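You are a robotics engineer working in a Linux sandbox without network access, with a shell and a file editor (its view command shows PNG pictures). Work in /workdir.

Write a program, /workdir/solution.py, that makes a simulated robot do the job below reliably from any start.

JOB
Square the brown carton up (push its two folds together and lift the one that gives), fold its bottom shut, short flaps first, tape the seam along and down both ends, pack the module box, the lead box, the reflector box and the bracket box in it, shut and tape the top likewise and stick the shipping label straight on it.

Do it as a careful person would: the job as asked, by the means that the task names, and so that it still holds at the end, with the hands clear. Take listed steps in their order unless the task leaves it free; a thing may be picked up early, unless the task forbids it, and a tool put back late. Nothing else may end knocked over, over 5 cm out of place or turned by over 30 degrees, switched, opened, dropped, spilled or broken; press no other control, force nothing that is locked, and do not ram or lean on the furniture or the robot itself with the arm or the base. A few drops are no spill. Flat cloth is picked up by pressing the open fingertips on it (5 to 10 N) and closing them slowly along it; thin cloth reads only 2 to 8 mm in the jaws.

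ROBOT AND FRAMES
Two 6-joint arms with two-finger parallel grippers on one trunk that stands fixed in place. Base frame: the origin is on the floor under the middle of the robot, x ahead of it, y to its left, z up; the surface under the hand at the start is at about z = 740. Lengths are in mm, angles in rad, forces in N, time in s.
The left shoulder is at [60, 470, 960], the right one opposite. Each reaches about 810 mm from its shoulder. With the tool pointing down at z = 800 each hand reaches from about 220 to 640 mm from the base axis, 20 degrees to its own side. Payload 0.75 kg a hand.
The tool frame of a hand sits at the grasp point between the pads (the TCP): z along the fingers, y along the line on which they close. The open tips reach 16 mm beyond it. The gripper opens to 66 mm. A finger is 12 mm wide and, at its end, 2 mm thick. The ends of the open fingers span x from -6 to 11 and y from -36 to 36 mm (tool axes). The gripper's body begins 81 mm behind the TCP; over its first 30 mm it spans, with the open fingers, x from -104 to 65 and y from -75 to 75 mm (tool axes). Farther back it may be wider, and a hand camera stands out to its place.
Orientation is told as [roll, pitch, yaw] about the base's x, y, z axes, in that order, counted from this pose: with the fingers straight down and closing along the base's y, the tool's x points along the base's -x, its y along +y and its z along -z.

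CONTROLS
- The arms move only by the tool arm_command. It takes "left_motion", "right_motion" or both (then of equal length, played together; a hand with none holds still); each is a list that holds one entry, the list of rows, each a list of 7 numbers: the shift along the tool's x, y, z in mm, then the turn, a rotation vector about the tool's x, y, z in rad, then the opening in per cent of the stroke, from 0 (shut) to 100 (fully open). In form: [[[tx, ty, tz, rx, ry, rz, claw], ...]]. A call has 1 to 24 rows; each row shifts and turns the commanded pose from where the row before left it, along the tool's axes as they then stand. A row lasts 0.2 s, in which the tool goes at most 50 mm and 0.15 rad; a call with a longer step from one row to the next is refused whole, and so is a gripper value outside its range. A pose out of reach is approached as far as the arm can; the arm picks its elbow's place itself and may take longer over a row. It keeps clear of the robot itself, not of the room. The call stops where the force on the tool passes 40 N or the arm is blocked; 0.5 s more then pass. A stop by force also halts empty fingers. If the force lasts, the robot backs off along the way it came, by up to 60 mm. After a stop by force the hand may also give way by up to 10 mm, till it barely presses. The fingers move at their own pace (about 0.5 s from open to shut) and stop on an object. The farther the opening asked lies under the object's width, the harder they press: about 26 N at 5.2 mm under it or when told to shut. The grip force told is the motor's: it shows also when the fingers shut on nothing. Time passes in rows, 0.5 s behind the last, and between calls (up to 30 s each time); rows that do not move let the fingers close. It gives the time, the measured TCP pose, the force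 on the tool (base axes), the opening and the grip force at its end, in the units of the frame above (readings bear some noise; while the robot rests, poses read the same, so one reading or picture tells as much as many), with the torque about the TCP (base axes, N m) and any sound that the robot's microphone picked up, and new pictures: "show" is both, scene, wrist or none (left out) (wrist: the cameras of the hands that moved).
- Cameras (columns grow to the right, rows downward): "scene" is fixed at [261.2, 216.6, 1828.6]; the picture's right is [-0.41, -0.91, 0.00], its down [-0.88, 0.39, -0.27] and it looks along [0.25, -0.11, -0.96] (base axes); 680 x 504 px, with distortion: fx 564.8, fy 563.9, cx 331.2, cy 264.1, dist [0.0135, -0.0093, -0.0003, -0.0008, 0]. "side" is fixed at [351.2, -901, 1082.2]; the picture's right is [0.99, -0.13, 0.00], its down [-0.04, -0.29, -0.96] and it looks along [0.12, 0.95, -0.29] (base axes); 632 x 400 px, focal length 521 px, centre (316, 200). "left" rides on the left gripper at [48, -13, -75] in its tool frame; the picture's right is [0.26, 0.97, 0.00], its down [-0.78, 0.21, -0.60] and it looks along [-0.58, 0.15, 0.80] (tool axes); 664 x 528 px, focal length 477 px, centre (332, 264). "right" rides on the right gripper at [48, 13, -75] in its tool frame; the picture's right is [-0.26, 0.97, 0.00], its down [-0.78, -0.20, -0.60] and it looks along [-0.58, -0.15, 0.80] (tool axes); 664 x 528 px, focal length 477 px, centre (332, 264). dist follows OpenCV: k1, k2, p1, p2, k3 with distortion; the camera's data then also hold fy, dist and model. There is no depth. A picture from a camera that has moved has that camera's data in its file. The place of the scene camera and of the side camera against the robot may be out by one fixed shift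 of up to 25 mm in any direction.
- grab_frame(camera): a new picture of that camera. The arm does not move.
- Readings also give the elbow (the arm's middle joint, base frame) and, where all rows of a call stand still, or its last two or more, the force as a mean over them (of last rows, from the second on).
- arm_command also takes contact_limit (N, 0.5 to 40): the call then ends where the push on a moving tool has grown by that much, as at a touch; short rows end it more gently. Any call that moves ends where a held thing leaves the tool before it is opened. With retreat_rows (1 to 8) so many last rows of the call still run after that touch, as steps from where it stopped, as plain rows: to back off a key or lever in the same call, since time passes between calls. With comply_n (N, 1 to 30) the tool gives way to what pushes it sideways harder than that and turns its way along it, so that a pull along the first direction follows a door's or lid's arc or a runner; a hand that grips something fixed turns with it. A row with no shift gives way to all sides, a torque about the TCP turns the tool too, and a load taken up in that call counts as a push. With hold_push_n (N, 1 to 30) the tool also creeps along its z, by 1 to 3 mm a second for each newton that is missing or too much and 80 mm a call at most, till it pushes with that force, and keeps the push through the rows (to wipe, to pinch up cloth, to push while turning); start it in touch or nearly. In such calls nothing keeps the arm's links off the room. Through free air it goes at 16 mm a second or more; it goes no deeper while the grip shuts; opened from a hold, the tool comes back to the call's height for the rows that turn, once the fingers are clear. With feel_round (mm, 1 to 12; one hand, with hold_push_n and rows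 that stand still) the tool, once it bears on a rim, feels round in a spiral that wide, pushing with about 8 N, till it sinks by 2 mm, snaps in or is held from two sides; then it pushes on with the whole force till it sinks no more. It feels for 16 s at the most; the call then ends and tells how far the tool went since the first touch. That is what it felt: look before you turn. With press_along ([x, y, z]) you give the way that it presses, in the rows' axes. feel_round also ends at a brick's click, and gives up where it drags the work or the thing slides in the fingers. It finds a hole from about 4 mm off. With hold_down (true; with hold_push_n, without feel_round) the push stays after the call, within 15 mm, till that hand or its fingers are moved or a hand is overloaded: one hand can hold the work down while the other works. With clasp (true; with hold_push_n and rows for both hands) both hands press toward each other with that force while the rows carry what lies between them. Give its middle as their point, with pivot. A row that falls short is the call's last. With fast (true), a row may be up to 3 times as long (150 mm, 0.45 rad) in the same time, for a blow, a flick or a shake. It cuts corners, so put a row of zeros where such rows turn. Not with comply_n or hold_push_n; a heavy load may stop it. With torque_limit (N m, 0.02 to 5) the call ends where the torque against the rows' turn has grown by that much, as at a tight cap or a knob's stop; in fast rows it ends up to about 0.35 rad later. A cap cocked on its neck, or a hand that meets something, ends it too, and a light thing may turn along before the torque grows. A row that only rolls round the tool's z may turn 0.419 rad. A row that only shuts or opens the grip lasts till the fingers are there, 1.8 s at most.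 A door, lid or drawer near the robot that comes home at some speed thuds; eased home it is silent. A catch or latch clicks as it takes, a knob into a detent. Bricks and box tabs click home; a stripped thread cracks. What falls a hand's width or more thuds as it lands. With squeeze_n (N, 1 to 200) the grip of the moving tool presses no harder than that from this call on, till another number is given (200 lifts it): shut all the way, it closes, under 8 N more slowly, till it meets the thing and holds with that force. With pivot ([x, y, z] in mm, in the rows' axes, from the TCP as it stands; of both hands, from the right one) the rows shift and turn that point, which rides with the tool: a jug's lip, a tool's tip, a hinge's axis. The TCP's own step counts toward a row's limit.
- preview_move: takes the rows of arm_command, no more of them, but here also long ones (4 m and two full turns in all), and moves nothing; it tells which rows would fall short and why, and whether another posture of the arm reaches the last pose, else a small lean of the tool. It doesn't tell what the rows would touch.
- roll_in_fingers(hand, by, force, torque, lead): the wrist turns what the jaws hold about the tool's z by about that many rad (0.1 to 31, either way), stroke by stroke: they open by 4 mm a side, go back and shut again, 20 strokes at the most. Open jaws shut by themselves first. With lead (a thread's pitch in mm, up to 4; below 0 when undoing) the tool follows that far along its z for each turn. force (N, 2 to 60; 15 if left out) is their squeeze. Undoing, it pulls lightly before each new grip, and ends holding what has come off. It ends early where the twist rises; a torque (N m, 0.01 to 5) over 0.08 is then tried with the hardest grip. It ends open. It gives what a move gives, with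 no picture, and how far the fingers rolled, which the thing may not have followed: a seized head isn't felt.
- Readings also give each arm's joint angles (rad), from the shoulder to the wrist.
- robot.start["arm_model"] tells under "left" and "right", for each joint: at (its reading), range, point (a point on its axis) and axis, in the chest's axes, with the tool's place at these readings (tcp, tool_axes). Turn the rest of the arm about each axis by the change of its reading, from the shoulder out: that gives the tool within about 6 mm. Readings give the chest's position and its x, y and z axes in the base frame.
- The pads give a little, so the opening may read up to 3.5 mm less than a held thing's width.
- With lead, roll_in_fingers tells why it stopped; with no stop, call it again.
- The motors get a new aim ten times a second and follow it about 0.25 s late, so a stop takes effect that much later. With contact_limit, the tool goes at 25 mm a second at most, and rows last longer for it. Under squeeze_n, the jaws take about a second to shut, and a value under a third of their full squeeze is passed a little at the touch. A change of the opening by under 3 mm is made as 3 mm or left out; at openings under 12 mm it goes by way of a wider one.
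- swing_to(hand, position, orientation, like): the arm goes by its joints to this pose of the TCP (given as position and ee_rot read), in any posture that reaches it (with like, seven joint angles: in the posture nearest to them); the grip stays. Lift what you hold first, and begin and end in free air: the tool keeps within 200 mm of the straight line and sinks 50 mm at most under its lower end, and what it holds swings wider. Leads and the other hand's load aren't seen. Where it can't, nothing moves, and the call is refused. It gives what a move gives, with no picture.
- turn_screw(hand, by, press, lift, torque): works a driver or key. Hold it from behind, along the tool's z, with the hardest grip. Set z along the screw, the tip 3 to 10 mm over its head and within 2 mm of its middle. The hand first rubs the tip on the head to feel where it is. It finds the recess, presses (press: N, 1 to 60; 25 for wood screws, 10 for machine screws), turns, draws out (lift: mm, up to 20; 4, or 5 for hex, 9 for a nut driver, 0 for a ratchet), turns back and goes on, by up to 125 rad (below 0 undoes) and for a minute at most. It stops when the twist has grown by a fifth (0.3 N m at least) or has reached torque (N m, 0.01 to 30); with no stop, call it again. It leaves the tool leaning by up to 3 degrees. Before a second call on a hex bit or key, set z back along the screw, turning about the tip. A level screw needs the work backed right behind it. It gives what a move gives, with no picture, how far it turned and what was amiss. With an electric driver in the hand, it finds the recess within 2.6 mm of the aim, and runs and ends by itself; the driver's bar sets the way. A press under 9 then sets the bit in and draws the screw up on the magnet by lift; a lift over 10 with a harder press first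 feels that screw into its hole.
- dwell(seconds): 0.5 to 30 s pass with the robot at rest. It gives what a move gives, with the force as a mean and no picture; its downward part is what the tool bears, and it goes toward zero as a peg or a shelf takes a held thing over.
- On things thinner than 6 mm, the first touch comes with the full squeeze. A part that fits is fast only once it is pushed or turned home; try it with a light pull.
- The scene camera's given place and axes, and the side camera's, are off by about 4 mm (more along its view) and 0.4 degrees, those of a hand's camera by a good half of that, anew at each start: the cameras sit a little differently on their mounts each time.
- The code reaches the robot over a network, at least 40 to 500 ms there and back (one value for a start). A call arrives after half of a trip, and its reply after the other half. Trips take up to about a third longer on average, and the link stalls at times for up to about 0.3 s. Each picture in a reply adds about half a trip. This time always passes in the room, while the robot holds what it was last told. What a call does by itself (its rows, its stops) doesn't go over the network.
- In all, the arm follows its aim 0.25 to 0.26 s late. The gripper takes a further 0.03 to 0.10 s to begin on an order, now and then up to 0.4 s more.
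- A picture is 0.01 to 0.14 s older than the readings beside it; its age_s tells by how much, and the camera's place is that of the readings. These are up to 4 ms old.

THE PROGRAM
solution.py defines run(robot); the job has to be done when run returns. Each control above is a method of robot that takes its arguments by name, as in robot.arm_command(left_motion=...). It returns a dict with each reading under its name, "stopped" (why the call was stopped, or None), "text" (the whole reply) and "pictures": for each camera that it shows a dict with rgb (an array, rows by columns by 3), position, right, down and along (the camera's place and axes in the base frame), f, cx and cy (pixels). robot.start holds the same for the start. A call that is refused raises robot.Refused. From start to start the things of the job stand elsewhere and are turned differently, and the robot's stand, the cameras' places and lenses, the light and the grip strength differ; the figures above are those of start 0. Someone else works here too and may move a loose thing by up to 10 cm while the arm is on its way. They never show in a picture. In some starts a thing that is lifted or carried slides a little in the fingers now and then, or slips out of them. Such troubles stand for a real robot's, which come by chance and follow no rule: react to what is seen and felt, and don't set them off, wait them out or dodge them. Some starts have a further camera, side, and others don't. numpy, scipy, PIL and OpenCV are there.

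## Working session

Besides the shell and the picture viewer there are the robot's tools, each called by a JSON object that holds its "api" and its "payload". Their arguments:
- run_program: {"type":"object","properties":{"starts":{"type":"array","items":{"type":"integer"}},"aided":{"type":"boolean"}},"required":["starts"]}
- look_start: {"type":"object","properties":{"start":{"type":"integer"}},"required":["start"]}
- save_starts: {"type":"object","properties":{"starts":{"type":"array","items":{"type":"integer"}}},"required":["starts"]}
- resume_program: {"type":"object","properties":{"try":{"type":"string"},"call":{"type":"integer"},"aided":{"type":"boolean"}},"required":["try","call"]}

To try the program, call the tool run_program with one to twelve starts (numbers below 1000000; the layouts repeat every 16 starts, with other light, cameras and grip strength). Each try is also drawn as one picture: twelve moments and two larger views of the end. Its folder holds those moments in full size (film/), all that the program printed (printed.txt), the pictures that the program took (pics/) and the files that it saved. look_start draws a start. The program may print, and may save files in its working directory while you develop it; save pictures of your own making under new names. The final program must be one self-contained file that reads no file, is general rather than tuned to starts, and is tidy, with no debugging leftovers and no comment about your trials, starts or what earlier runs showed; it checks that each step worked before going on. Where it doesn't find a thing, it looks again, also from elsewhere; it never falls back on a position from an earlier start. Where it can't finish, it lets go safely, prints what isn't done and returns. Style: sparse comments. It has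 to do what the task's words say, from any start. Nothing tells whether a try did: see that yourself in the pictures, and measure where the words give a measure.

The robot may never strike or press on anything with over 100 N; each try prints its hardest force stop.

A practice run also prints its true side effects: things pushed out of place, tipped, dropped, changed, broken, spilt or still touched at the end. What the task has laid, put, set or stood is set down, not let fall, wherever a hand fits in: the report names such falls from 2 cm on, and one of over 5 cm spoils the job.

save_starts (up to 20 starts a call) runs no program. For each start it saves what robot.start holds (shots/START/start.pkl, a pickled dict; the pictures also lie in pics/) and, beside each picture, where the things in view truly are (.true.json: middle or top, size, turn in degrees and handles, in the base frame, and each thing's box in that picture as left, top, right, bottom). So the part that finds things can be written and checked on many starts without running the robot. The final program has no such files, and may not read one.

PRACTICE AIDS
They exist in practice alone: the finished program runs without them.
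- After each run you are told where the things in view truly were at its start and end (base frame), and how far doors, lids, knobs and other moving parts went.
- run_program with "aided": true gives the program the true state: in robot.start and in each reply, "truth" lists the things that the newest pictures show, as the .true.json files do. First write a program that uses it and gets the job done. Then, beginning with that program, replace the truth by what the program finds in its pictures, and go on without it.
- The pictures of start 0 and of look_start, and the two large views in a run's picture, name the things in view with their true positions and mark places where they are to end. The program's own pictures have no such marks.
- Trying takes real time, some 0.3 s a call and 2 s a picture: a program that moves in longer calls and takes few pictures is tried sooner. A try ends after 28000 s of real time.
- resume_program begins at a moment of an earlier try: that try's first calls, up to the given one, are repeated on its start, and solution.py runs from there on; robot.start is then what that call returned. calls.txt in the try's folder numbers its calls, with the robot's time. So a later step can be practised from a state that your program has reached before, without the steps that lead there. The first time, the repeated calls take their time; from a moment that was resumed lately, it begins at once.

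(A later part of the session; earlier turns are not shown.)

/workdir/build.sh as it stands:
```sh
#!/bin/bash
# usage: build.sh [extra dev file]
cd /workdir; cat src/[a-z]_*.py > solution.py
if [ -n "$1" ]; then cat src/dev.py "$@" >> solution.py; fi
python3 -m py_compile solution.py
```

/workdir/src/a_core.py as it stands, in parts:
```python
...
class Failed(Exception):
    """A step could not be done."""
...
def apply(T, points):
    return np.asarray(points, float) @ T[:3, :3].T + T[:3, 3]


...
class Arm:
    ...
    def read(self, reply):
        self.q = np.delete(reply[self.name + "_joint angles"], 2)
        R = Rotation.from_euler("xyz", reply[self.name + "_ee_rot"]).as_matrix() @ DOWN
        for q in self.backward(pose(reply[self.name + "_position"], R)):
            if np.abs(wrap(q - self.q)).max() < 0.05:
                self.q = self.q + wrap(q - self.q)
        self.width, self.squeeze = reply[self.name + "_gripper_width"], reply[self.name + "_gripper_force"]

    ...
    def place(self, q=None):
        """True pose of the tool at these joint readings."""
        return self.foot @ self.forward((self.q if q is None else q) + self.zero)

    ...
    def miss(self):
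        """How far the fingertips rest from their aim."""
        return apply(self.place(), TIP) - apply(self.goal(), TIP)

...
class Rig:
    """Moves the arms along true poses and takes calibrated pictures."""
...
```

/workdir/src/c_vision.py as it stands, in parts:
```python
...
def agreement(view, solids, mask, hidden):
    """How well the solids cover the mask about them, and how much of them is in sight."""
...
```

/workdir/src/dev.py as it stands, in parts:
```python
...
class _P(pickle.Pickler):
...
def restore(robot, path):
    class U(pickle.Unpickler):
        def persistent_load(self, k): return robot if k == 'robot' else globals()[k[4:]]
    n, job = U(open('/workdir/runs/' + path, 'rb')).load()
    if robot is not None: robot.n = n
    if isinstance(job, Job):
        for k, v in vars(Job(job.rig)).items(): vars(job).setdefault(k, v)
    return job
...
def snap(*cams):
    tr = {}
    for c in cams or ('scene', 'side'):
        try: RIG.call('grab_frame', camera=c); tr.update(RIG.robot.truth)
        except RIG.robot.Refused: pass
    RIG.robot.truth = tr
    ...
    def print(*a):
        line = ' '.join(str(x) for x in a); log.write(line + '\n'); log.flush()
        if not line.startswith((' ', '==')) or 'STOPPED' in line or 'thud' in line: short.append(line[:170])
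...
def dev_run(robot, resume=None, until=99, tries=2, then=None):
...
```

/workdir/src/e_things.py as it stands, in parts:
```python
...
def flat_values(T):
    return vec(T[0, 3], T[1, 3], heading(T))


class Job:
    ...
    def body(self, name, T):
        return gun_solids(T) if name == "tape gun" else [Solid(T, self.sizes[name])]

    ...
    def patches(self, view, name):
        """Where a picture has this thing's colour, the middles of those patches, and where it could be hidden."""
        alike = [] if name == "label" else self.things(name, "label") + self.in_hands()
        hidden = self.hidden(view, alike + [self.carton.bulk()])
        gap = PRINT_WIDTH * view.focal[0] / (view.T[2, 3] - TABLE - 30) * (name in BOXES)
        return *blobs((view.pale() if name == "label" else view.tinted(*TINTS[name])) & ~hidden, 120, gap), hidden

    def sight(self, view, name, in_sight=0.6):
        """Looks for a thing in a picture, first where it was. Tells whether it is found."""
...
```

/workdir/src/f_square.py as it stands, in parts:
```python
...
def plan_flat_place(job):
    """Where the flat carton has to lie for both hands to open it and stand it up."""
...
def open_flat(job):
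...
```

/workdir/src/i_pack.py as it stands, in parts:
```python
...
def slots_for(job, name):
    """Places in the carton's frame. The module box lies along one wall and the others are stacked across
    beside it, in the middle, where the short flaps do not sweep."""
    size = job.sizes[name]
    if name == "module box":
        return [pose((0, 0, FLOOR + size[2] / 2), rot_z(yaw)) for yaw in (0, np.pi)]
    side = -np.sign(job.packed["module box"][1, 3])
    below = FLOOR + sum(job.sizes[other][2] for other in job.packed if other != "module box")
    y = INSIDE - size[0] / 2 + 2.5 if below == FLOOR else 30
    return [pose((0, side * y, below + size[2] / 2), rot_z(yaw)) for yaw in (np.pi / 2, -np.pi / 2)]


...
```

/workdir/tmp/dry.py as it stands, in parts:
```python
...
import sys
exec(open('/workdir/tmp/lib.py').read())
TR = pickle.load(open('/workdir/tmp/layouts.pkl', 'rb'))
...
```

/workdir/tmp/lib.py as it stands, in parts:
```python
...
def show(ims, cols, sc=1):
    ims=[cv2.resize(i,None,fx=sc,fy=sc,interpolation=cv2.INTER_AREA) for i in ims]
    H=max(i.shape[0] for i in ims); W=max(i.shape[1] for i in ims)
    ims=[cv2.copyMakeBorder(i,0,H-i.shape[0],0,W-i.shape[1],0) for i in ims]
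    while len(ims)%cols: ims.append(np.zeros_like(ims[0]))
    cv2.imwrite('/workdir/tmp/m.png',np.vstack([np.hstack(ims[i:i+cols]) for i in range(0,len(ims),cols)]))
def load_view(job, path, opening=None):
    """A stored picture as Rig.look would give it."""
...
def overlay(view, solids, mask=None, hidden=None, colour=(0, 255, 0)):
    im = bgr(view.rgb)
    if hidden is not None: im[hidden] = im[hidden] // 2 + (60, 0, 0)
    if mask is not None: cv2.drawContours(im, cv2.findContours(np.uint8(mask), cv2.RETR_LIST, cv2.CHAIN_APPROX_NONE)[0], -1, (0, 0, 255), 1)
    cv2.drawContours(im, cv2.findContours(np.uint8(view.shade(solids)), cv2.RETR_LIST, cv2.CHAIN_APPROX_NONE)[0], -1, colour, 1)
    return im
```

```bash
cd /workdir; cat > tmp/a2.py <<'E'
exec(open('/workdir/tmp/lib.py').read())
ims=[]
for s,p in ((39,'448_left'),(39,'460_left'),(45,'446_left'),(45,'473_left')):
    job=restore(None,f'109_start{s}/ck_09_spread_flaps.pkl')
    v=load_view(job,f'109_start{s}/pics/{p}.png',66)
    n='module box'; b=job.places[n].copy()
    ok=job.sight(v,n,0.35); T=job.places[n]
    mask,_,hid=job.patches(v,n)
    print(s,p,ok,flat_values(b)*(1,1,57.3),flat_values(T)*(1,1,57.3),job.sizes[n],agreement(v,job.body(n,T),mask,hid), job.rig.left.lens[:3,3], 'cam', v.T[:3,3], v.T[:3,2]*100)
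    ims.append(overlay(v,job.body(n,T),mask,hid))
show(ims,2,1)
E
python3 tmp/a2.py; grep -h "module box" runs/109_start39/*.txt | head -3 | cut -c1-300
```

```text
39 448_left True [345.7 301.  -90. ] [346.7 302.  -90. ] [150  58  36] (np.float64(0.9893776303010683), np.float64(0.4728091206067269)) [-1.1 -0.4  0.1] cam [332.4 384.5 903.7] [ 15.2 -76.5 -62.6]
39 460_left True [345.7 301.  -90. ] [347.  301.4 -90. ] [150  58  36] (np.float64(0.9909057765535121), np.float64(0.47423110772818594)) [-1.1 -0.4  0.1] cam [332.6 384.3 903.5] [ 14.9 -76.6 -62.5]
45 446_left True [ 303.7  272.9 -104.7] [ 302.4  275.3 -104. ] [150  58  36] (np.float64(0.9879842030081506), np.float64(0.444933106482361)) [-1.9  0.3  1.5] cam [311.4 356.2 902.8] [ -4.5 -77.7 -62.7]
45 473_left False [ 303.7  272.9 -104.7] [ 303.7  272.9 -104.7] [150  58  36] (np.float64(0.1321395410531901), np.float64(0.22679046914587825)) [-1.9  0.3  1.5] cam [363.2 339.4 902.2] [ -4.8 -78.  -62.4]
  survey [57] [387.   6.] az 16 lying th 2 short 0 long 0 | true [([390.0, 10.0, 742.0], -75.0, 0)] tape gun [ 484.  -303.6   -8.8] label [571.4 320.2 -28.9] module box [345.7 301.3 -90. ] lead box [452.7 208.    5.5] reflector box [410.1 444.3  26.6] bracket box [ 304.1 -481.8  -86.3]
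```

View /workdir/tmp/m.png

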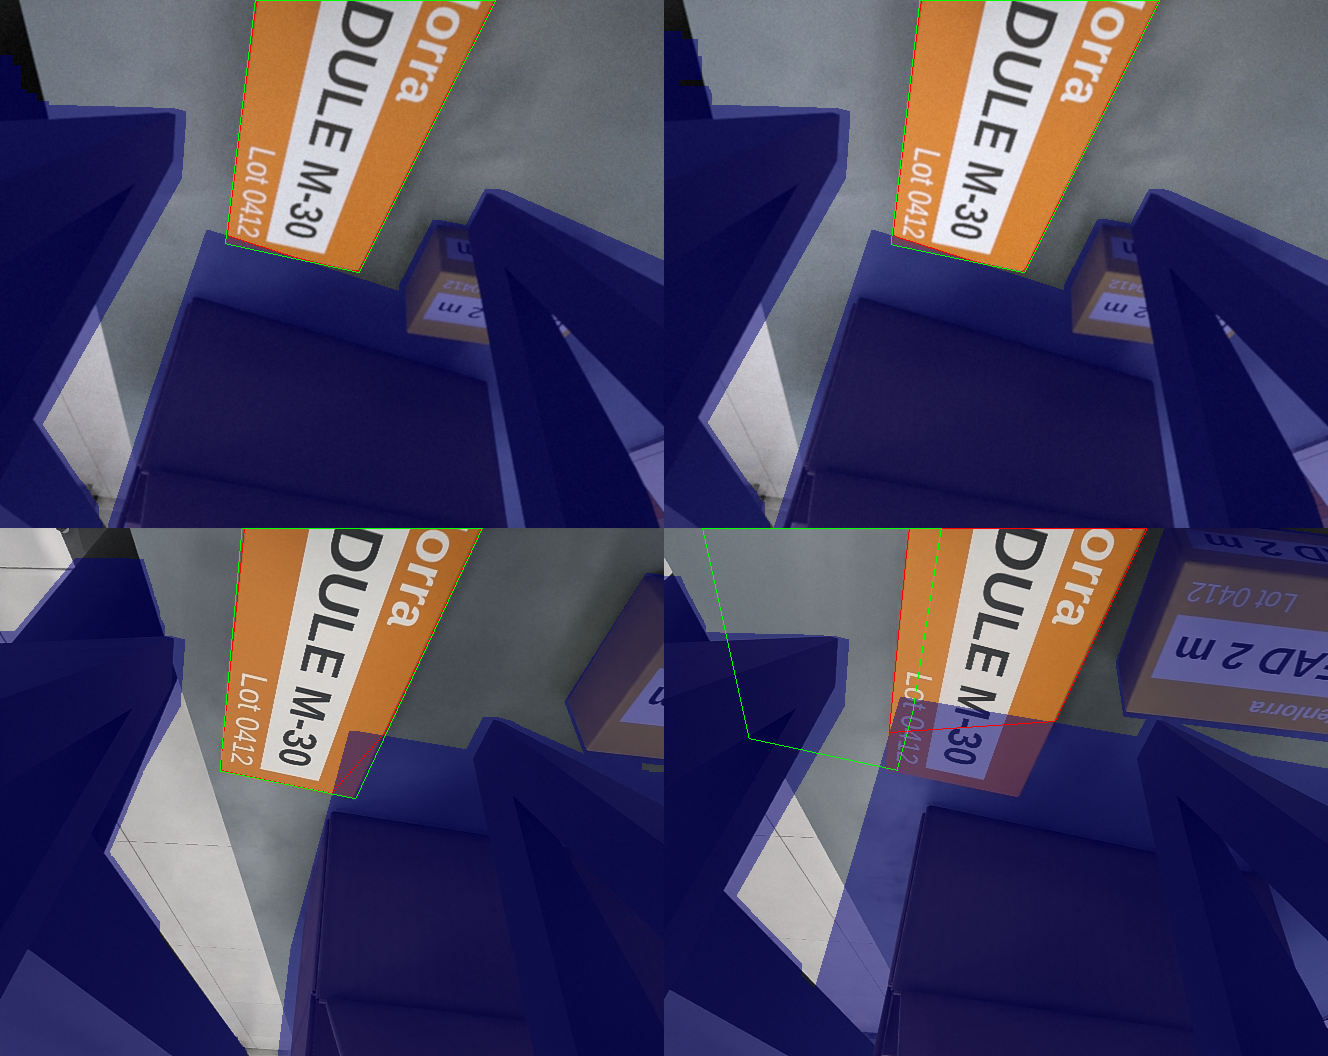

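```bash
cd /workdir; cat src/f_square.py; sed -n 66,78p runs/109_start38/calls.txt | cut -c1-100
```

```text
# ---------------------------------------------------------------- squaring up

PIN_Y = -15.0


def lower_finger(azimuth, tilt, up, opening):
    """Axes and lower fingertip of a leaning hand that has one finger above the other."""
    return tool_axes(lean(azimuth, tilt), up * EZ), vec(3, -up * max(opening / 2 + 1.3, 2.25), 16)


def held_at(frame, point, finger):
    return frame @ tip_at(point, *finger)


def tip_of(arm, frame, finger):
    return apply(inv(frame) @ arm.place(), finger[1])


def feel_table(rig, frame, spots):
    """The heights at which fingertips read when they rest on the table; spots: {arm: (x, y, finger)}."""
    for z, step in ((8, 12), (-3, 3)):
        rig.play({arm: line(arm.goal(), held_at(frame, (x, y, z), finger), step) for arm, (x, y, finger) in spots.items()})
    rig.play({arm: [arm.goal()] * 2 for arm in spots},
             loads={arm: [[(4 * EZ, spot[2][1])]] * 2 for arm, spot in spots.items()})
    heights = [tip_of(arm, frame, spot[2])[2] for arm, spot in spots.items()]
    check(np.abs(heights).max() < 6.5, "a fingertip has not come down on the table")
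    return heights


def right_fold(angle):
    return vec(0, -LENGTH / 2 - WIDTH * np.cos(rad(angle)), WIDTH * np.sin(rad(angle)))


def under_fold(x, angle):
    """Where a fingertip bears on the lower wall, just inside the right fold."""
    slope = rad(max(angle, 42))
    return np.maximum(right_fold(angle) + (x, 13 * np.cos(slope), -13 * np.sin(slope)), (-np.inf, -np.inf, 0))


def plan_fold_grip(job, arm, frames):
    y = LENGTH / 2 if arm.side > 0 else right_fold(job.carton.angle)[1]
    options = []
    for x in (-30, -60, 0, 30, -90):
        for tilt in (14, 5, 24):
            for up in (1, -1):
                finger = lower_finger(-90 * arm.side, tilt, up, 0)
                spots = [(frames[0], 14, 70), *((F, 12, 0) for F in frames), (frames[-1], 10, 70)]
                poses = [held_at(F, (x, y + arm.side * out, z), finger) for F, out, z in spots]
                options.append((abs(x + 30) / 60 + abs(tilt - 14) / 30, poses[:2] + through(poses[1:-1]) + poses[-1:], (x, y, finger)))
    return rate(arm, options, SHUT_HAND, job.solids(), 14)


def plan_pin(job, F):
    options = []
    for azimuth in (0, -10):
        for up in (1, -1):
            steep, flat = (lower_finger(azimuth, tilt, up, 0) for tilt in (30, 47))
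            poses = [held_at(F, (x, PIN_Y, z), finger) for x, z, finger in
                     ((-138, 50, steep), (-138, 0, steep), (-123, 4, flat), (-140, 20, flat))]
            options.append((-azimuth / 10 - up / 4, poses, (steep, flat)))
    return rate(job.rig.left, options, SHUT_HAND, job.solids(), 10)


def plan_lift(job, F):
    options = []
    for x in (-105, -85):
        for azimuth in (90, 75, 60):
            for tilt in (42, 36):
                for up in (1, -1):
                    finger = lower_finger(azimuth, tilt, up, STROKE)
                    spots = [(x, -268, 70), (x, -268, 0)] + [under_fold(x, a) for a in (2, 20, 45, 70, 90, 112)]
                    cost = (x + 105) / 30 + (90 - azimuth) / 40 + (42 - tilt) / 12 - up / 10
                    options.append((cost, [held_at(F, spot, finger) for spot in spots], (x, finger)))
    return rate(job.rig.right, options, OPEN_HAND, job.solids(), 14)


def plan_stand(job, lying):
    """A hand's way from the pinch on the upper flap till the carton stands on its top flaps."""
    F = lying.place
    standing = lying.but(place=planar(max(420, job.edge + 110), F[1, 3] - 40, rad(-91)), lying=False)
    first, last = (carton.frame() @ pose((0, 0, RIM_X + z)) for carton, z in ((lying, 0), (standing, 2)))
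    way = [shifted(blend(first, last, t), (20 * np.sin(np.pi * t) ** 0.5 + 45 * np.sin(np.pi * t)) * EZ)
           for t in np.linspace(0, 1, 13)[2:-1]] + [last]
    rim = apply(lying.flap(0, 0), (0, 0, FLAP - 20))
    check(room([pose()], standing.bulk().points(), job.solids()) > 5, "there is no room to stand the carton up")

    def plan(arm):
        options = []
        for azimuth in (30, 20, 40, 10, 0):
            for shift in (20, 50, -10):
                for up in (1, -1):
                    pinch = pose(rim + arm.side * shift * F[:3, 1], F[:3, :3] @ tool_axes(lean(-arm.side * azimuth, 90), up * EZ))
                    pitched = nudged(pinch, np.r_[0, 0, 0, F[:3, 1] * rad(12)])
                    poses = [pitched @ pose((0, 0, -50)), pitched] + [T @ inv(first) @ pinch for T in way]
                    poses.append(poses[-1] @ pose((0, 0, -50)))
                    options.append((abs(azimuth - 30) / 40 + abs(shift - 20) / 60, poses, poses))
        cost, poses, posture = rate(arm, options, OPEN_HAND, job.solids() + [TOP])
        return cost, (cost, arm, standing, poses, posture)

    return cheapest(plan, [(0, job.rig.left), (0.3, job.rig.right)])


def plan_flat_place(job):
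    """Where the flat carton has to lie for both hands to open it and stand it up."""
    here = job.carton.place
    rim = inv(here) @ job.carton.bulk().T
    points = apply(rim, block(*[(-half, half) for half in job.carton.bulk().size / 2], 18))
    least = min(8.0, room([here], points, job.solids()) - 2)
    candidates = [(0.0, [here])] if 455 < here[0, 3] < 490 and abs(heading(here)) < rad(8) else []
    for x, y, yaw in product((468, 462, 478), here[1, 3] + np.arange(-90, 91, 15), (0, 6, -6, -11)):
        F = planar(x, y, rad(yaw))
        spare = room([F], points, job.solids())
        for way in ([here, F], [here, planar(here[0, 3], y, heading(here)), F]):
            if spare > least and room(through(way, 15, 0.05), points, job.solids()) > least:
                candidates.append((0.1 * len(way) + abs(x - 468) / 30 + abs(y - 60) / 200 + abs(yaw) / 10
                                   + 2 * max(0, 1 - spare / 30) ** 2, way))
                break

    def plan(way):
        F = way[-1]
        cost = plan_pin(job, F)[0] + plan_lift(job, F)[0] + plan_stand(job, job.carton.but(place=F, angle=46))[0] / 2
        grips = [plan_fold_grip(job, arm, way) for arm in job.rig.arms if way[1:]]
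        cost += sum(grip[0] for grip in grips) / 2
        return cost, (cost, way, [grip[1:] for grip in grips])

    return cheapest(plan, candidates)


def slide_flat(job):
    """Takes the flat carton between the fingertips by its two folds and slides it to where it is opened."""
    rig = job.rig
    _, way, plans = with_room(job, plan_flat_place, 2.0)
    if not plans:
        return
    here, target = way[0], way[-1]
    grips = {arm: grip for arm, (grip, _) in zip(rig.arms, plans)}
    for arm, (_, posture) in zip(rig.arms, plans):
        job.go(arm, posture, 0)
    job.glance()
    heights = feel_table(rig, here, {arm: (x, y + 14 * arm.side, finger) for arm, (x, y, finger) in grips.items()})

    def both(F, out, up):
        return {arm: held_at(F, (x, y + arm.side * out, z + up), finger)
                for (arm, (x, y, finger)), z in zip(grips.items(), heights)}

    def go(F, out, up, step):
        rig.play({arm: line(arm.goal(), T, step) for arm, T in both(F, out, up).items()})

    go(here, 14, 1, 3)
    go(here, -2, 1, 3)
    job.carton.place = target
    rig.play({arm: [both(F, -2, 1)[arm] for F in through(way, 6, 0.025)] for arm in rig.arms})
    go(target, 10, 1, 4)
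    go(target, 10, 70, 15)


def pin_flap(rig, F, finger, table):
    """Presses the left fingertips on the strip of the lower flap that stands out under the upper one."""
    arm = rig.left
    for x in (-123.5, -122, -125, -120.5):
        rig.move(arm, held_at(F, (-138, PIN_Y, table + 8), finger), held_at(F, (-135, PIN_Y, table + 6), finger), step=4)
        rig.settle(arm, within=0.8)
        rig.move(arm, held_at(F, (x - 1.5, PIN_Y, table + 5.5), finger), step=2)
        rig.move(arm, held_at(F, (x, PIN_Y, table + 2), finger), step=1.5)
        arm.load = [(14 * EZ, finger[1])]
        rig.play({arm: [arm.goal()] * 2})
        if 1.3 < tip_of(arm, F, finger)[2] - table < 5.2:
            return x
        arm.load = []
        rig.move(arm, shifted(arm.goal(), 12 * EZ), step=4)
    raise Failed("the fingertips do not get onto the lower flap")


def lift_fold(job):
    """Holds the lower wall down, lifts the right fold and pushes it toward the left one till the creases give."""
    rig = job.rig
    left, right = rig.arms
    seen = job.sight_carton(job.overlook(left, apply(job.carton.place, (-60, -50, 0))), [job.carton])
    check(seen and apart(seen.place, job.carton.place)[0] < 25, "the flat carton is not where it was slid")
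    job.carton, F = seen, seen.place
    _, (steep, flat), pin_posture = plan_pin(job, F)
    _, (x, finger), lift_posture = plan_lift(job, F)
    job.go(left, pin_posture, 0)
    job.go(right, lift_posture, STROKE)
    job.glance()
    pin_table, table = feel_table(rig, F, {left: (-138, PIN_Y, steep), right: (x, -268, finger)})
    pinned = pin_flap(rig, F, steep, pin_table)

    def lift(*angles):
        rig.play({right: [held_at(F, under_fold(x, a) + table * EZ, finger) for a in angles]})

    def leave(angles):
        if len(angles):
            lift(*angles)
        rig.move(right, shifted(right.goal(), F[:3, :3] @ (0, -45, 0)), shifted(right.goal(), F[:3, :3] @ (0, -60, 90)), step=15)

    def unpin():
        left.load = []
        rig.move(left, shifted(left.goal(), 8 * EZ), step=4)
        rig.move(left, *(shifted(left.goal(), F[:3, :3] @ d) for d in ((-15, 0, 6), (-28, 0, 30), (-28, 0, 120))), step=12)

    rig.move(right, held_at(F, (x, -266, table + 0.5), finger), held_at(F, under_fold(x, 2) + table * EZ, finger), step=2)
    lift(*range(3, 13))
    left.load = [(11 * EZ, steep[1])]
    rig.move(left, held_at(F, (pinned + 1, PIN_Y, pin_table + 2), flat), step=2, turn=0.03)
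    lift(*range(13, 25))
    seen = job.sight_carton(rig.look(right), [job.carton.but(angle=22.0)], ("angle",), wide=False)
    if not (seen and seen.angle > 17 and np.all(np.abs(apply(inv(F), seen.place[:3, 3])) < (14, 8, 1))):
        lift(*range(22, 1, -2))
        rig.move(right, held_at(F, (x, -268, table + 2), finger), held_at(F, (x, -268, 70), finger), step=8)
        unpin()
        raise Failed("the fold has not given")
    job.carton.angle = 46.0
    lift(*range(26, 113, 3), *range(106, 62, -6))
    unpin()
    leave(range(60, 35, -5))


def open_flat(job):
    job.survey(job.carton, job.carton.but(angle=2.0), job.carton.but(angle=40.0), free=("angle",))
    if job.carton.angle < 35:
        if job.carton.angle < 4:
            job.survey(job.carton.but(angle=2.0))
        slide_flat(job)
        lift_fold(job)
        job.survey(free=("angle",))
        check(job.carton.angle > 35, "the carton has fallen flat again")


def stand_up(job):
    """Pinches the upper flap and stands the carton on its top flaps."""
    rig = job.rig
    if job.carton.lying:
        _, arm, standing, poses, posture = with_room(job, lambda job: plan_stand(job, job.carton))
        expected = [standing.but(angle=57.0), job.carton]
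        job.go(arm, posture, STROKE)
        job.glance()
        rig.move(arm, poses[1], step=15)
        try:
            check(rig.grip(arm, 0) < 12, "the fingers have not met the flap")
            rig.move(arm, *poses[2:-1], step=15, turn=0.08)
            job.carton = expected[0]
        finally:
            rig.grip(arm, 50)
            rig.move(arm, arm.goal() @ pose((0, 0, -50)))
            job.survey(*expected, free=("angle",))
    check(not job.carton.lying, "the carton does not stand")


def diagonal_of(angle):
    """The azimuth of the diagonal through the folds, against the seam."""
    return azimuth_of(Carton(None, angle=angle).corner(0))


def squeezed(carton, goal, angle, t):
    """The carton at this angle and a share t of its way to the goal, led by its two folds."""
    middle = carton.place[:2, 3]
    diagonal = (np.degrees(heading(carton.place)) + diagonal_of(carton.angle)) % 180
    yaw = diagonal + t * (103 - diagonal) - diagonal_of(angle)
    return carton.but(place=planar(*(middle + t * (goal - middle)), rad(yaw)), angle=angle)


def round_fold(arm, carton, out, opening, tilt, roll):
    """Open fingers astride the fold on this arm's side."""
    half, inward = rad(carton.angle / 2), 180 + carton.angle / 2
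    depth = opening / 2 / np.tan(half) - CARD_THICK / np.sin(half) - 2.5 - out
    point = carton.corner(0) + depth * lean(inward, 90) + 160 * EZ
    return carton.place @ pose(R=rot_z(np.pi * (arm.side < 0))) @ tip_at(point, stance(inward, tilt, roll))


def snug(angle):
    """Fingers set wide would wedge a sharp fold shut."""
    return np.clip(4 * round(6 * np.tan(rad(angle / 2))), 16, 40)


def plan_squeeze(job, far):
    """The open tube is too limp to be turned by its walls, so the squeeze also takes it to where its flaps are folded."""
    carton = job.carton

    def plan(goal):
        way = [squeezed(carton, goal, angle, t) for t, angle in [*np.linspace((0, carton.angle), (1, far), 6), (1, 90.0)]]
        check(sweep_room(job, way[1:]) > min(5.0, sweep_room(job, way[:1]) - 2), "there is no room to square the carton")
        plan_flaps(job, way[-1], SHORT)
        keys = list(zip(way, [36, 0, 0, 0, 0, 0, 45]))
        rated = {arm: rate(arm, [(abs(tilt - 65) / 20 + (roll == 0) / 4,
                                  [round_fold(arm, now, out, snug(now.angle), tilt, roll) for now, out in keys], (tilt, roll))
                                 for tilt in (65, 55) for roll in (180, 0)], OPEN_HAND, job.solids()) for arm in job.rig.arms}
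        cost = sum(cost for cost, _, _ in rated.values()) / 4
        return cost, (cost, goal, rated)

    return cheapest(plan, [(abs(y - carton.place[1, 3]) / 150 + max(0, abs(y - 40) - 50) / 50 + abs(dx) / 50, vec(max(400, job.edge + 100) + dx, y))
                           for y in range(-60, 121, 15) for dx in (0, -20, 20)])


def squeeze(job, far):
    """Takes the standing carton's two folds between open fingers and pushes them together to this angle."""
    _, goal, plans = with_room(job, lambda job: plan_squeeze(job, far))
    rig, carton, first = job.rig, job.carton, job.carton.angle
    closing = [(first, 0, out, snug(first)) for out in (28, 21, 14, 8, 4, 4, 4, 4, 0)]
    pushing = [(angle, t, 0, snug(angle)) for t, angle in np.linspace((0, first), (1, far), 22)[1:]]
    easing = [(angle, 1, 0, 40) for angle in (far, *np.arange(far, 80, -4))] + [(82, 1, 20, 40), (82, 1, 45, 40)]
    for arm, (_, _, posture) in plans.items():
        job.go(arm, posture, 44)
    job.glance()
    job.carton = squeezed(carton, goal, 90.0, 1)
    steps = closing + pushing + easing
    ways = {arm: [round_fold(arm, squeezed(carton, goal, angle, t), out, opening, *hold) for angle, t, out, opening in steps]
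            for arm, (_, hold, _) in plans.items()}
    openings = [44] * 5 + [step[3] for step in steps[5:]]
    for k in (0, *range(len(closing), len(closing + pushing) + 1, 3)):
        rows = slice(k, {0: len(closing), len(closing + pushing): None}.get(k, k + 3))
        try:
            rig.play({arm: way[rows] for arm, way in ways.items()}, dict.fromkeys(rig.arms, openings[rows]))
        except Failed as stop:
            # A fold that widens comes loose in the fingers.
            check("left the tool" in str(stop), stop)


def ready_to_fold(job):
    try:
        return 87.5 < job.carton.angle < 96 and plan_flaps(job, job.carton, SHORT)
    except Failed:
        return False


def make_square(job):
    """Over-bends the creases, further each time, till the carton stays square."""
    far = 126.5
    job.survey(job.carton, job.carton.but(angle=60.0), free=("angle",))
    for _ in range(4):
        if ready_to_fold(job):
            return
        squeeze(job, far if job.carton.angle < 87.5 else 110.0)
        job.survey(free=("angle",))
        far = min(134.0, far + 0.6 * (90 - job.carton.angle))
    check(abs(job.carton.angle - 90) < 8, "the carton does not stay square")
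66 86.2 s swing_to
67 87.6 s swing_to
68 87.7 s grab_frame
69 89.8 s arm_command
70 91.2 s arm_command
71 92.2 s arm_command
72 93.2 s arm_command
73 95.1 s arm_command
74 96.4 s arm_command
75 99.4 s arm_command
76 102.4 s arm_command
77 103.9 s swing_to
78 105.4 s swing_to
```

```bash
cd /workdir; cat > tmp/a3.py <<'E'
exec(open('/workdir/tmp/lib.py').read())
job=restore(None,'109_start38/ck_01_take_stock.pkl')
print('edge',job.edge,job.span)
_,way,plans=plan_flat_place(job)
for arm,((x,y,f),_) in zip(job.rig.arms,plans): print(arm.name,apply(way[0],(x,y+14*arm.side,0)))
for s in range(35,47):
    job=restore(None,f'109_start{s}/ck_01_take_stock.pkl'); print(s,job.edge,job.carton.place[:2,3].round(), end='; ')
E
python3 tmp/a3.py; sed -n '/^class Solid/,/^def room/p' src/b_room.py; sed -n '/^def agreement/,$p' src/c_vision.py
```

```text
edge 186.0 [-620.  580.]
left [269.6 162.6 740. ]
right [ 296.7 -234.4  740. ]
35 188.0 [389. 116.]; 36 286.0 [472. 103.]; 37 234.0 [391. 153.]; 38 186.0 [308.  41.]; 39 238.0 [387.   6.]; 40 288.0 [474. -42.]; 41 234.0 [426.  42.]; 42 238.0 [439.  -7.]; 43 236.0 [422.  57.]; 44 290.0 [430.  96.]; 45 238.0 [422.  57.]; 46 292.0 [441. 113.]; class Solid:
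    """A box about the origin of T, its upright edges rounded off by `radius`."""

    def __init__(self, T, size, radius=0.0):
        self.T, self.size, self.radius = T, vec(*size), radius

    def corners(self):
        ring = RING if self.radius else RING[3::6]
        ring = np.sign(ring) * (self.size[:2] / 2 - self.radius) + self.radius * ring
        return apply(self.T, [(x, y, z * self.size[2] / 2) for z in (-1, 1) for x, y in ring])

    def points(self, spacing=22):
        return apply(self.T, block(*[(-half, half) for half in self.size / 2], spacing))


def surface(solids):
    return np.vstack([solid.corners() if solid.radius else solid.points(30) for solid in solids])


def distances(solids, points):
    """For each point, its signed distance from the nearest solid."""
    T, half = np.array([s.T for s in solids], np.float32), np.array([s.size / 2 for s in solids], np.float32)
    radius = np.array([[s.radius] for s in solids], np.float32)
    local = T[:, :3, :3].transpose(0, 2, 1) @ (np.float32(points).reshape(-1, 3).T - T[:, :3, 3:])
    x, y, z = (np.abs(local) - half[..., None]).transpose(1, 0, 2)
    return beyond(beyond(x + radius, y + radius) - radius, z).min(0)


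def block(xs, ys, zs, spacing=22):
    axes = [np.linspace(a, b, 2 + int(abs(b - a) / spacing)) for a, b in (xs, ys, zs)]
    return np.stack(np.meshgrid(*axes), -1).reshape(-1, 3)


BODY = np.vstack([block((-21, 21), (-76, 76), (-98, -75)), block((24, 64), (-24, 24), (-92, -73)),
                  block((-108, -40), (-22, 22), (-136, -99)), block((-38, 30), (-25, 25), (-215, -110), 35)])
PLATE = Solid(pose((-20, 0, 808)), (400, 1300, 50))
TOP = Solid(pose((600, 0, TABLE - 50)), (1000, 3000, 100))


def finger_points(opening, spared=0.0):
    """Points on both fingers, leaving out the last `spared` mm."""
    points = []
    for back in np.linspace(spared, 66, 6):
        t = back / 66
        for x in (-3 - 23 * t, 3, 9 + 18 * t):
            for y in (opening / 2 + 8 * t, opening / 2 + 2.5 + 27 * t):
                points += [(x, y, 16 - back), (x, -y, 16 - back)]
    return np.array(points)


OPEN_HAND, SHUT_HAND = (np.vstack([BODY, finger_points(opening)]) for opening in (STROKE, 0))


def room(poses, points, solids):
def agreement(view, solids, mask, hidden):
    """How well the solids cover the mask about them, and how much of them is in sight."""
    model = view.shade(solids)
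    seen = model & ~hidden
    either = seen | (mask & ~hidden & grown(model, 4 + int(np.sqrt(model.sum()) / 8)))
    whole = np.vstack([view.project(solid.corners()) for solid in solids])
    framed = np.clip(whole, 0, mask.shape[::-1])
    inside = np.divide(*(cv2.contourArea(cv2.convexHull(np.float32(u))) + 1 for u in (framed, whole)))
    return (seen & mask).sum() / (either.sum() + 1), inside * seen.sum() / (model.sum() + 1)


def contour_of(view, solids, hidden):
    """The solids' outer contour as weights on their corners, with its normals."""
    corners = [view.project(solid.corners()) for solid in solids]
    total, first = sum(len(u) for u in corners), 0
    weights, normals = [np.zeros((0, total))], [np.zeros((0, 2))]
    for u in corners:
        hull = cv2.convexHull(np.float32(u), returnPoints=False).ravel()
        for i, j in zip(hull, np.roll(hull, -1)):
            n = int(min(np.linalg.norm(u[j] - u[i]) / 3 + 0.6, 60))
            if n:
                w = np.zeros((n, total))
                w[:, first + j] = (np.arange(n) + 0.5) / n
                w[:, first + i] = 1 - w[:, first + j]
                weights.append(w)
                normals.append([unit((u[j] - u[i])[::-1] * (1, -1))] * n)
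        first += len(u)
    weights, normals = np.vstack(weights), np.vstack(normals)
    outside = weights @ np.vstack(corners) + 2.5 * normals
    covered = map_coordinates(np.uint8(view.shade(solids) | hidden), outside.T[::-1], order=0, cval=1)
    return weights[covered == 0], normals[covered == 0]


def fit_outline(view, mask, hidden, shape, guess, spread):
    """The values for which the solids of shape(values) have the mask's outline."""
    gap = np.subtract(*(cv2.distanceTransform(np.uint8(m), cv2.DIST_L2, 5) for m in (~mask, mask)))
    gap = np.clip(gap - 0.5 * np.sign(gap), -500, 500)
    x, spread = vec(*guess), vec(*spread)

    def pixels(values):
        return view.project(np.vstack([solid.corners() for solid in shape(values)]))

    for scale in (24, 16, 12, 8, 6, 4, 3, 2, 1.5, 1.2, 1.2):
        weights, normals = contour_of(view, shape(x), hidden)
        u = pixels(x)
        off = map_coordinates(gap, (weights @ u).T[::-1], order=1, mode="nearest")
        J = np.column_stack([(weights @ (pixels(x + 0.01 * step) - u) * normals).sum(1) * 100
                             for step in np.diag(spread)])
        w = 0.5 / (1 + (off / scale) ** 2) / max(1, scale / 3)
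        x = x - spread * np.linalg.solve(J.T * w @ J + np.eye(len(x)), J.T @ (w * off) + (x - guess) / spread)
    return x


def best_fit(view, mask, hidden, shape, guesses, spread, fits=2):
    """Fits from the likeliest guesses. Gives the agreement, the share in sight and the values."""
    ranked = sorted(guesses, key=lambda x: -np.prod(agreement(view, shape(x), mask, hidden)))
    fitted = [fit_outline(view, mask, hidden, shape, guess, spread) for guess in ranked[:fits]]
    found = [(*agreement(view, shape(x), mask, hidden), x) for x in fitted]
    return max(found, key=lambda f: f[0] * f[1] ** 0.25, default=(0.0, 0.0, None))


def outline(segments, spacing):
    """Points, directions and kinds along (from, to, kind) segments."""
    P, D, K = [], [], []
    for a, b, kind in segments:
        a, b = vec(*a), vec(*b)
        n = max(2, int(np.linalg.norm(b - a) / spacing) + 1)
        P.append(np.linspace(a, b, n))
        D += [unit(b - a)] * n
        K += [kind] * n
    return np.vstack(P), np.array(D), np.array(K)


def search(view, T, P, D, reach, score, hidden):
    """Seeks the best score across each point's line. Gives which were found, where, and the normals."""
    u = view.project(P, T)
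    t = view.project(P + D, T) - u
    t /= np.linalg.norm(t, axis=1, keepdims=True) + 1e-9
    n = np.column_stack([t[:, 1], -t[:, 0]])
    s = np.arange(-reach - 8, reach + 9)
    grid = u[:, None] + n[:, None] * s[None, :, None]

    def profile(image, outside=0):
        return np.mean([view.sample(image, grid + k * t[:, None], outside) for k in (-3, -1.5, 0, 1.5, 3)], 0)

    value = score(profile)
    value[cv2.dilate((profile(hidden, 1) > 0).astype(np.uint8), np.ones((1, 5))) > 0] = 0
    value[:, :8] = value[:, -8:] = 0
    i = value.argmax(1).clip(1, len(s) - 2)
    a, b, c = (value[np.arange(len(P)), i + k] for k in (-1, 0, 1))
    offset = s[i] + 0.5 * (a - c) / (a - 2 * b + c - 1e-9)
    return (b > 1) & (a > 0) & (c > 0), u + n * offset[:, None], n
```

```bash
cd /workdir; grep -l "open flat: stopped" runs/*/log.txt runs/*/printed.txt 2>/dev/null | tr '\n' ' '; ls -d runs/*_start6 runs/*_start22; grep "ck_01" runs/109_start38/log.txt; cat > tmp/r.py <<'E'
def run(robot):
    def f(job):
        play = Rig.play
        def slow(rig, paths, openings=None, loads=None):
            n = max(len(p) for p in paths.values())
            if len(paths) == 2 and n > 15:
                for k in range(0, 12, 1):
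                    play(rig, {a: p[k:k + 1] for a, p in paths.items()})
                    print(k, *(f"{a.name} at {a.place()[:3,3]} miss {a.miss()} F {rig.robot.last[a.name + '_contact_force']}" for a in rig.arms))
                snap('scene', 'right')
                raise Failed('enough')
            play(rig, paths, openings, loads)
            if len(paths) == 2: print('play', n, *(f"{a.name} at {a.place()[:3,3]} miss {a.miss()} F {rig.robot.last[a.name + '_contact_force']}" for a in rig.arms))
        Rig.play = slow
        open_flat(job)
    dev_run(robot, '109_start38/ck_01_take_stock.pkl', until=1, tries=1, then=f)
E
./build.sh tmp/r.py
```

```text
runs/094_start8/log.txt runs/109_start38/log.txt runs/094_start8/printed.txt runs/109_start38/printed.txt runs/110_start54/printed.txt runs/007_start6
runs/092_start6
runs/094_start6
== ck_01_take_stock: call 57 t 71 cpu 5ls: cannot access 'runs/*_start22': No such file or directory
```

{"api": "resume_program", "payload": {"try": "109_start38", "call": 57}}

```text
start 38: the program ran to its end; ended at 104 s after 32 calls; force stops 0; side effects: wp carton back is still touched; wp carton left is still touched; picture: runs/111_start38/film.png
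truly, at the start (base frame, mm): brown carton middle [312.0, 40.0, 742.0], turned -87.0 degrees; module box middle [263.0, 326.0, 758.0], turned -70.0 degrees; brown carton inside top [267.0, 38.0, 818.0], turned -87.0 degrees; lead box middle [422.0, 255.0, 755.0], turned 1.0 degrees; reflector box middle [387.0, 405.0, 751.0], turned -109.0 degrees; bracket box middle [359.0, -483.0, 756.0], turned 117.0 degrees; shipping label middle [520.0, 286.0, 815.0], turned -82.0 degrees; brown carton back wall middle [320.0, -110.0, 751.0], turned to 178.0 degrees (shut 90.0, open 0.0); brown carton back top flap middle [409.0, -105.0, 751.0], turned to 0.0 degrees (shut 90.0, open 0.0); label feeder middle [546.0, 290.0, 777.0], turned -82.0 degrees; brown carton front top flap middle [401.0, 45.0, 742.0], turned to 0.0 degrees (shut 90.0, open 0.0); brown carton left wall middle [310.0, 75.0, 748.0], turned to 2.0 degrees (shut 90.0, open 0.0); brown carton back bottom flap middle [232.0, -115.0, 751.0], turned to 0.0 degrees (shut 90.0, open 0.0); brown carton left top flap middle [395.0, 80.0, 748.0], turned to 0.0 degrees (shut 90.0, open 0.0); brown carton front bottom flap middle [223.0, 35.0, 742.0], turned to 0.0 degrees (shut 90.0, open 0.0); brown carton left bottom flap middle [225.0, 70.0, 748.0], turned to 0.0 degrees (shut 90.0, open 0.0)
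truly, at the end (base frame, mm): brown carton middle [378.0, 54.0, 742.0], turned -88.0 degrees; module box middle [263.0, 326.0, 758.0], turned -70.0 degrees; brown carton inside top [333.0, 52.0, 818.0], turned -88.0 degrees; lead box middle [422.0, 255.0, 755.0], turned 1.0 degrees; reflector box middle [387.0, 405.0, 751.0], turned -109.0 degrees; bracket box middle [359.0, -483.0, 756.0], turned 117.0 degrees; shipping label middle [520.0, 286.0, 815.0], turned -82.0 degrees; brown carton right wall middle [383.0, -132.0, 744.0], turned to 2.0 degrees (shut 90.0, open 0.0); brown carton left wall middle [377.0, 89.0, 748.0], turned to 2.0 degrees (shut 90.0, open 0.0); brown carton left bottom flap middle [292.0, 86.0, 748.0], turned to -0.0 degrees (shut 90.0, open 0.0); brown carton right bottom flap middle [299.0, -134.0, 744.0], turned to 0.0 degrees (shut 90.0, open 0.0); brown carton back wall middle [382.0, -96.0, 751.0], turned to 178.0 degrees (shut 90.0, open 0.0); brown carton front bottom flap middle [289.0, 51.0, 742.0], turned to 0.3 degrees (shut 90.0, open 0.0); brown carton back bottom flap middle [294.0, -99.0, 751.0], turned to 0.0 degrees (shut 90.0, open 0.0); brown carton left top flap middle [462.0, 91.0, 748.0], turned to 0.0 degrees (shut 90.0, open 0.0); red tape gun middle [439.0, -323.0, 769.0], turned 0.0 degrees
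truly, parts that move: brown carton back wall turns from 90 (shut) to 0 (open) degrees: 178 at the start, 178 to 178 on the way, 178 at the end; brown carton back top flap turns from 90 (shut) to 0 (open) degrees: 0 at the start, 0 to 0 on the way, 0 at the end; brown carton front top flap turns from 90 (shut) to 0 (open) degrees: 0 at the start, 0 to 0 on the way, 0 at the end; brown carton left wall turns from 90 (shut) to 0 (open) degrees: 2 at the start, 2 to 2 on the way, 2 at the end; brown carton back bottom flap turns from 90 (shut) to 0 (open) degrees: 0 at the start, 0 to 0 on the way, 0 at the end; brown carton left top flap turns from 90 (shut) to 0 (open) degrees: 0 at the start, 0 to 0 on the way, 0 at the end; brown carton front bottom flap turns from 90 (shut) to 0 (open) degrees: 0 at the start, 0 to 0.3 on the way, 0.3 at the end; brown carton left bottom flap turns from 90 (shut) to 0 (open) degrees: 0 at the start, 0 to 0 on the way, -0 at the end
8] miss [-2.8  0.8  0.7] F [-0.1, 0.0, 5.0] right at [ 298.1 -236.4  756.7] miss [-1.8 -0.5  3.7] F [-8.0, -11.7, 20.0]
play 2 left at [264.  162.3 753.7] miss [-2.7  0.8  0.6] F [2.1, 0.0, 14.5] right at [ 298.2 -236.4  756.6] miss [-1.7 -0.5  3.6] F [-8.2, -13.5, 28.3]
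play 2 left at [263.2 163.6 757. ] miss [-3.5  2.2  2.3] F [2.7, -5.4, -4.0] right at [ 297.8 -237.1  757.4] miss [-2.1 -1.3 -0.2] F [1.8, 2.2, -5.2]
play 6 left at [267.3 151.7 754.8] miss [-0.5  6.4  0. ] F [-6.6, 15.2, 8.9] right at [ 299.3 -226.3  758.8] miss [ 0.5 -6.4  1.2] F [-8.8, -17.8, 12.8]
0 left at [267.9 151.6 754.1] miss [-6.   5.2 -0.7] F [-15.3, 18.2, 14.3] right at [ 299.7 -226.2  758.8] miss [-4.4 -7.5  1.2] F [-15.0, -21.1, 19.5]
1 left at [273.4 152.8 754.2] miss [-6.5  5.2 -0.6] F [-15.0, 17.2, 13.8] right at [ 303.8 -225.2  758.8] miss [-5.3 -7.6  1.2] F [-13.8, -19.2, 17.7]
2 left at [279.8 153.7 754.1] miss [-6.1  5.  -0.7] F [-16.0, 18.6, 15.1] right at [ 311.2 -224.   758.8] miss [-2.9 -7.5  1.1] F [-14.8, -20.6, 16.5]
3 left at [285.9 154.8 754.4] miss [-6.   4.9 -0.4] F [-13.5, 15.9, 13.7] right at [ 316.9 -223.1  758.8] miss [-2.3 -7.7  1.1] F [-13.4, -17.6, 15.5]
4 left at [293.1 156.5 754.2] miss [-4.8  5.4 -0.6] F [-11.1, 15.2, 9.3] right at [ 322.7 -221.6  758.6] miss [-1.6 -7.4  0.9] F [-11.8, -17.0, 12.8]
5 left at [299.2 157.7 754.1] miss [-4.5  5.5 -0.7] F [-12.7, 16.8, 10.2] right at [ 327.7 -220.5  758.3] miss [-1.7 -7.3  0.7] F [-13.1, -18.2, 13.6]
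6 left at [305.  158.6 754.1] miss [-4.7  5.1 -0.7] F [-13.4, 16.0, 12.4] right at [ 332.7 -219.9  758.5] miss [-1.7 -7.8  0.9] F [-12.3, -14.9, 13.3]
7 left at [312.4 160.2 754. ] miss [-3.3  5.6 -0.8] F [-10.4, 12.5, 8.3] right at [ 338.8 -218.6  758.2] miss [-0.6 -7.6  0.6] F [-10.7, -15.7, 8.5]
8 left at [318.  161.6 754.3] miss [-3.6  5.8 -0.5] F [-10.1, 14.8, 7.4] right at [ 343.4 -217.3  758. ] miss [-1.1 -7.4  0.3] F [-11.7, -15.1, 11.8]
9 left at [324.2 162.9 754.1] miss [-3.4  5.9 -0.7] F [-11.4, 13.6, 8.5] right at [ 348.9 -215.8  757.9] miss [-0.7 -7.1  0.2] F [-12.2, -16.4, 13.5]
10 left at [329.9 164.  754.1] miss [-3.7  5.9 -0.7] F [-10.3, 15.1, 7.8] right at [ 354.4 -214.8  757.9] miss [-0.3 -7.3  0.2] F [-10.4, -15.4, 10.5]
11 left at [336.1 165.5 753.9] miss [-3.5  6.1 -0.9] F [-10.0, 14.2, 7.3] right at [ 359.7 -213.4  757.9] miss [-0.1 -6.9  0.2] F [-10.9, -16.4, 9.6]
GAVE UP Failed('enough') ['open_flat:1769', 'slide_flat:1697', 'slow:3006']
== ck_failed: call 87 t 103 cpu 3
end [89]
```

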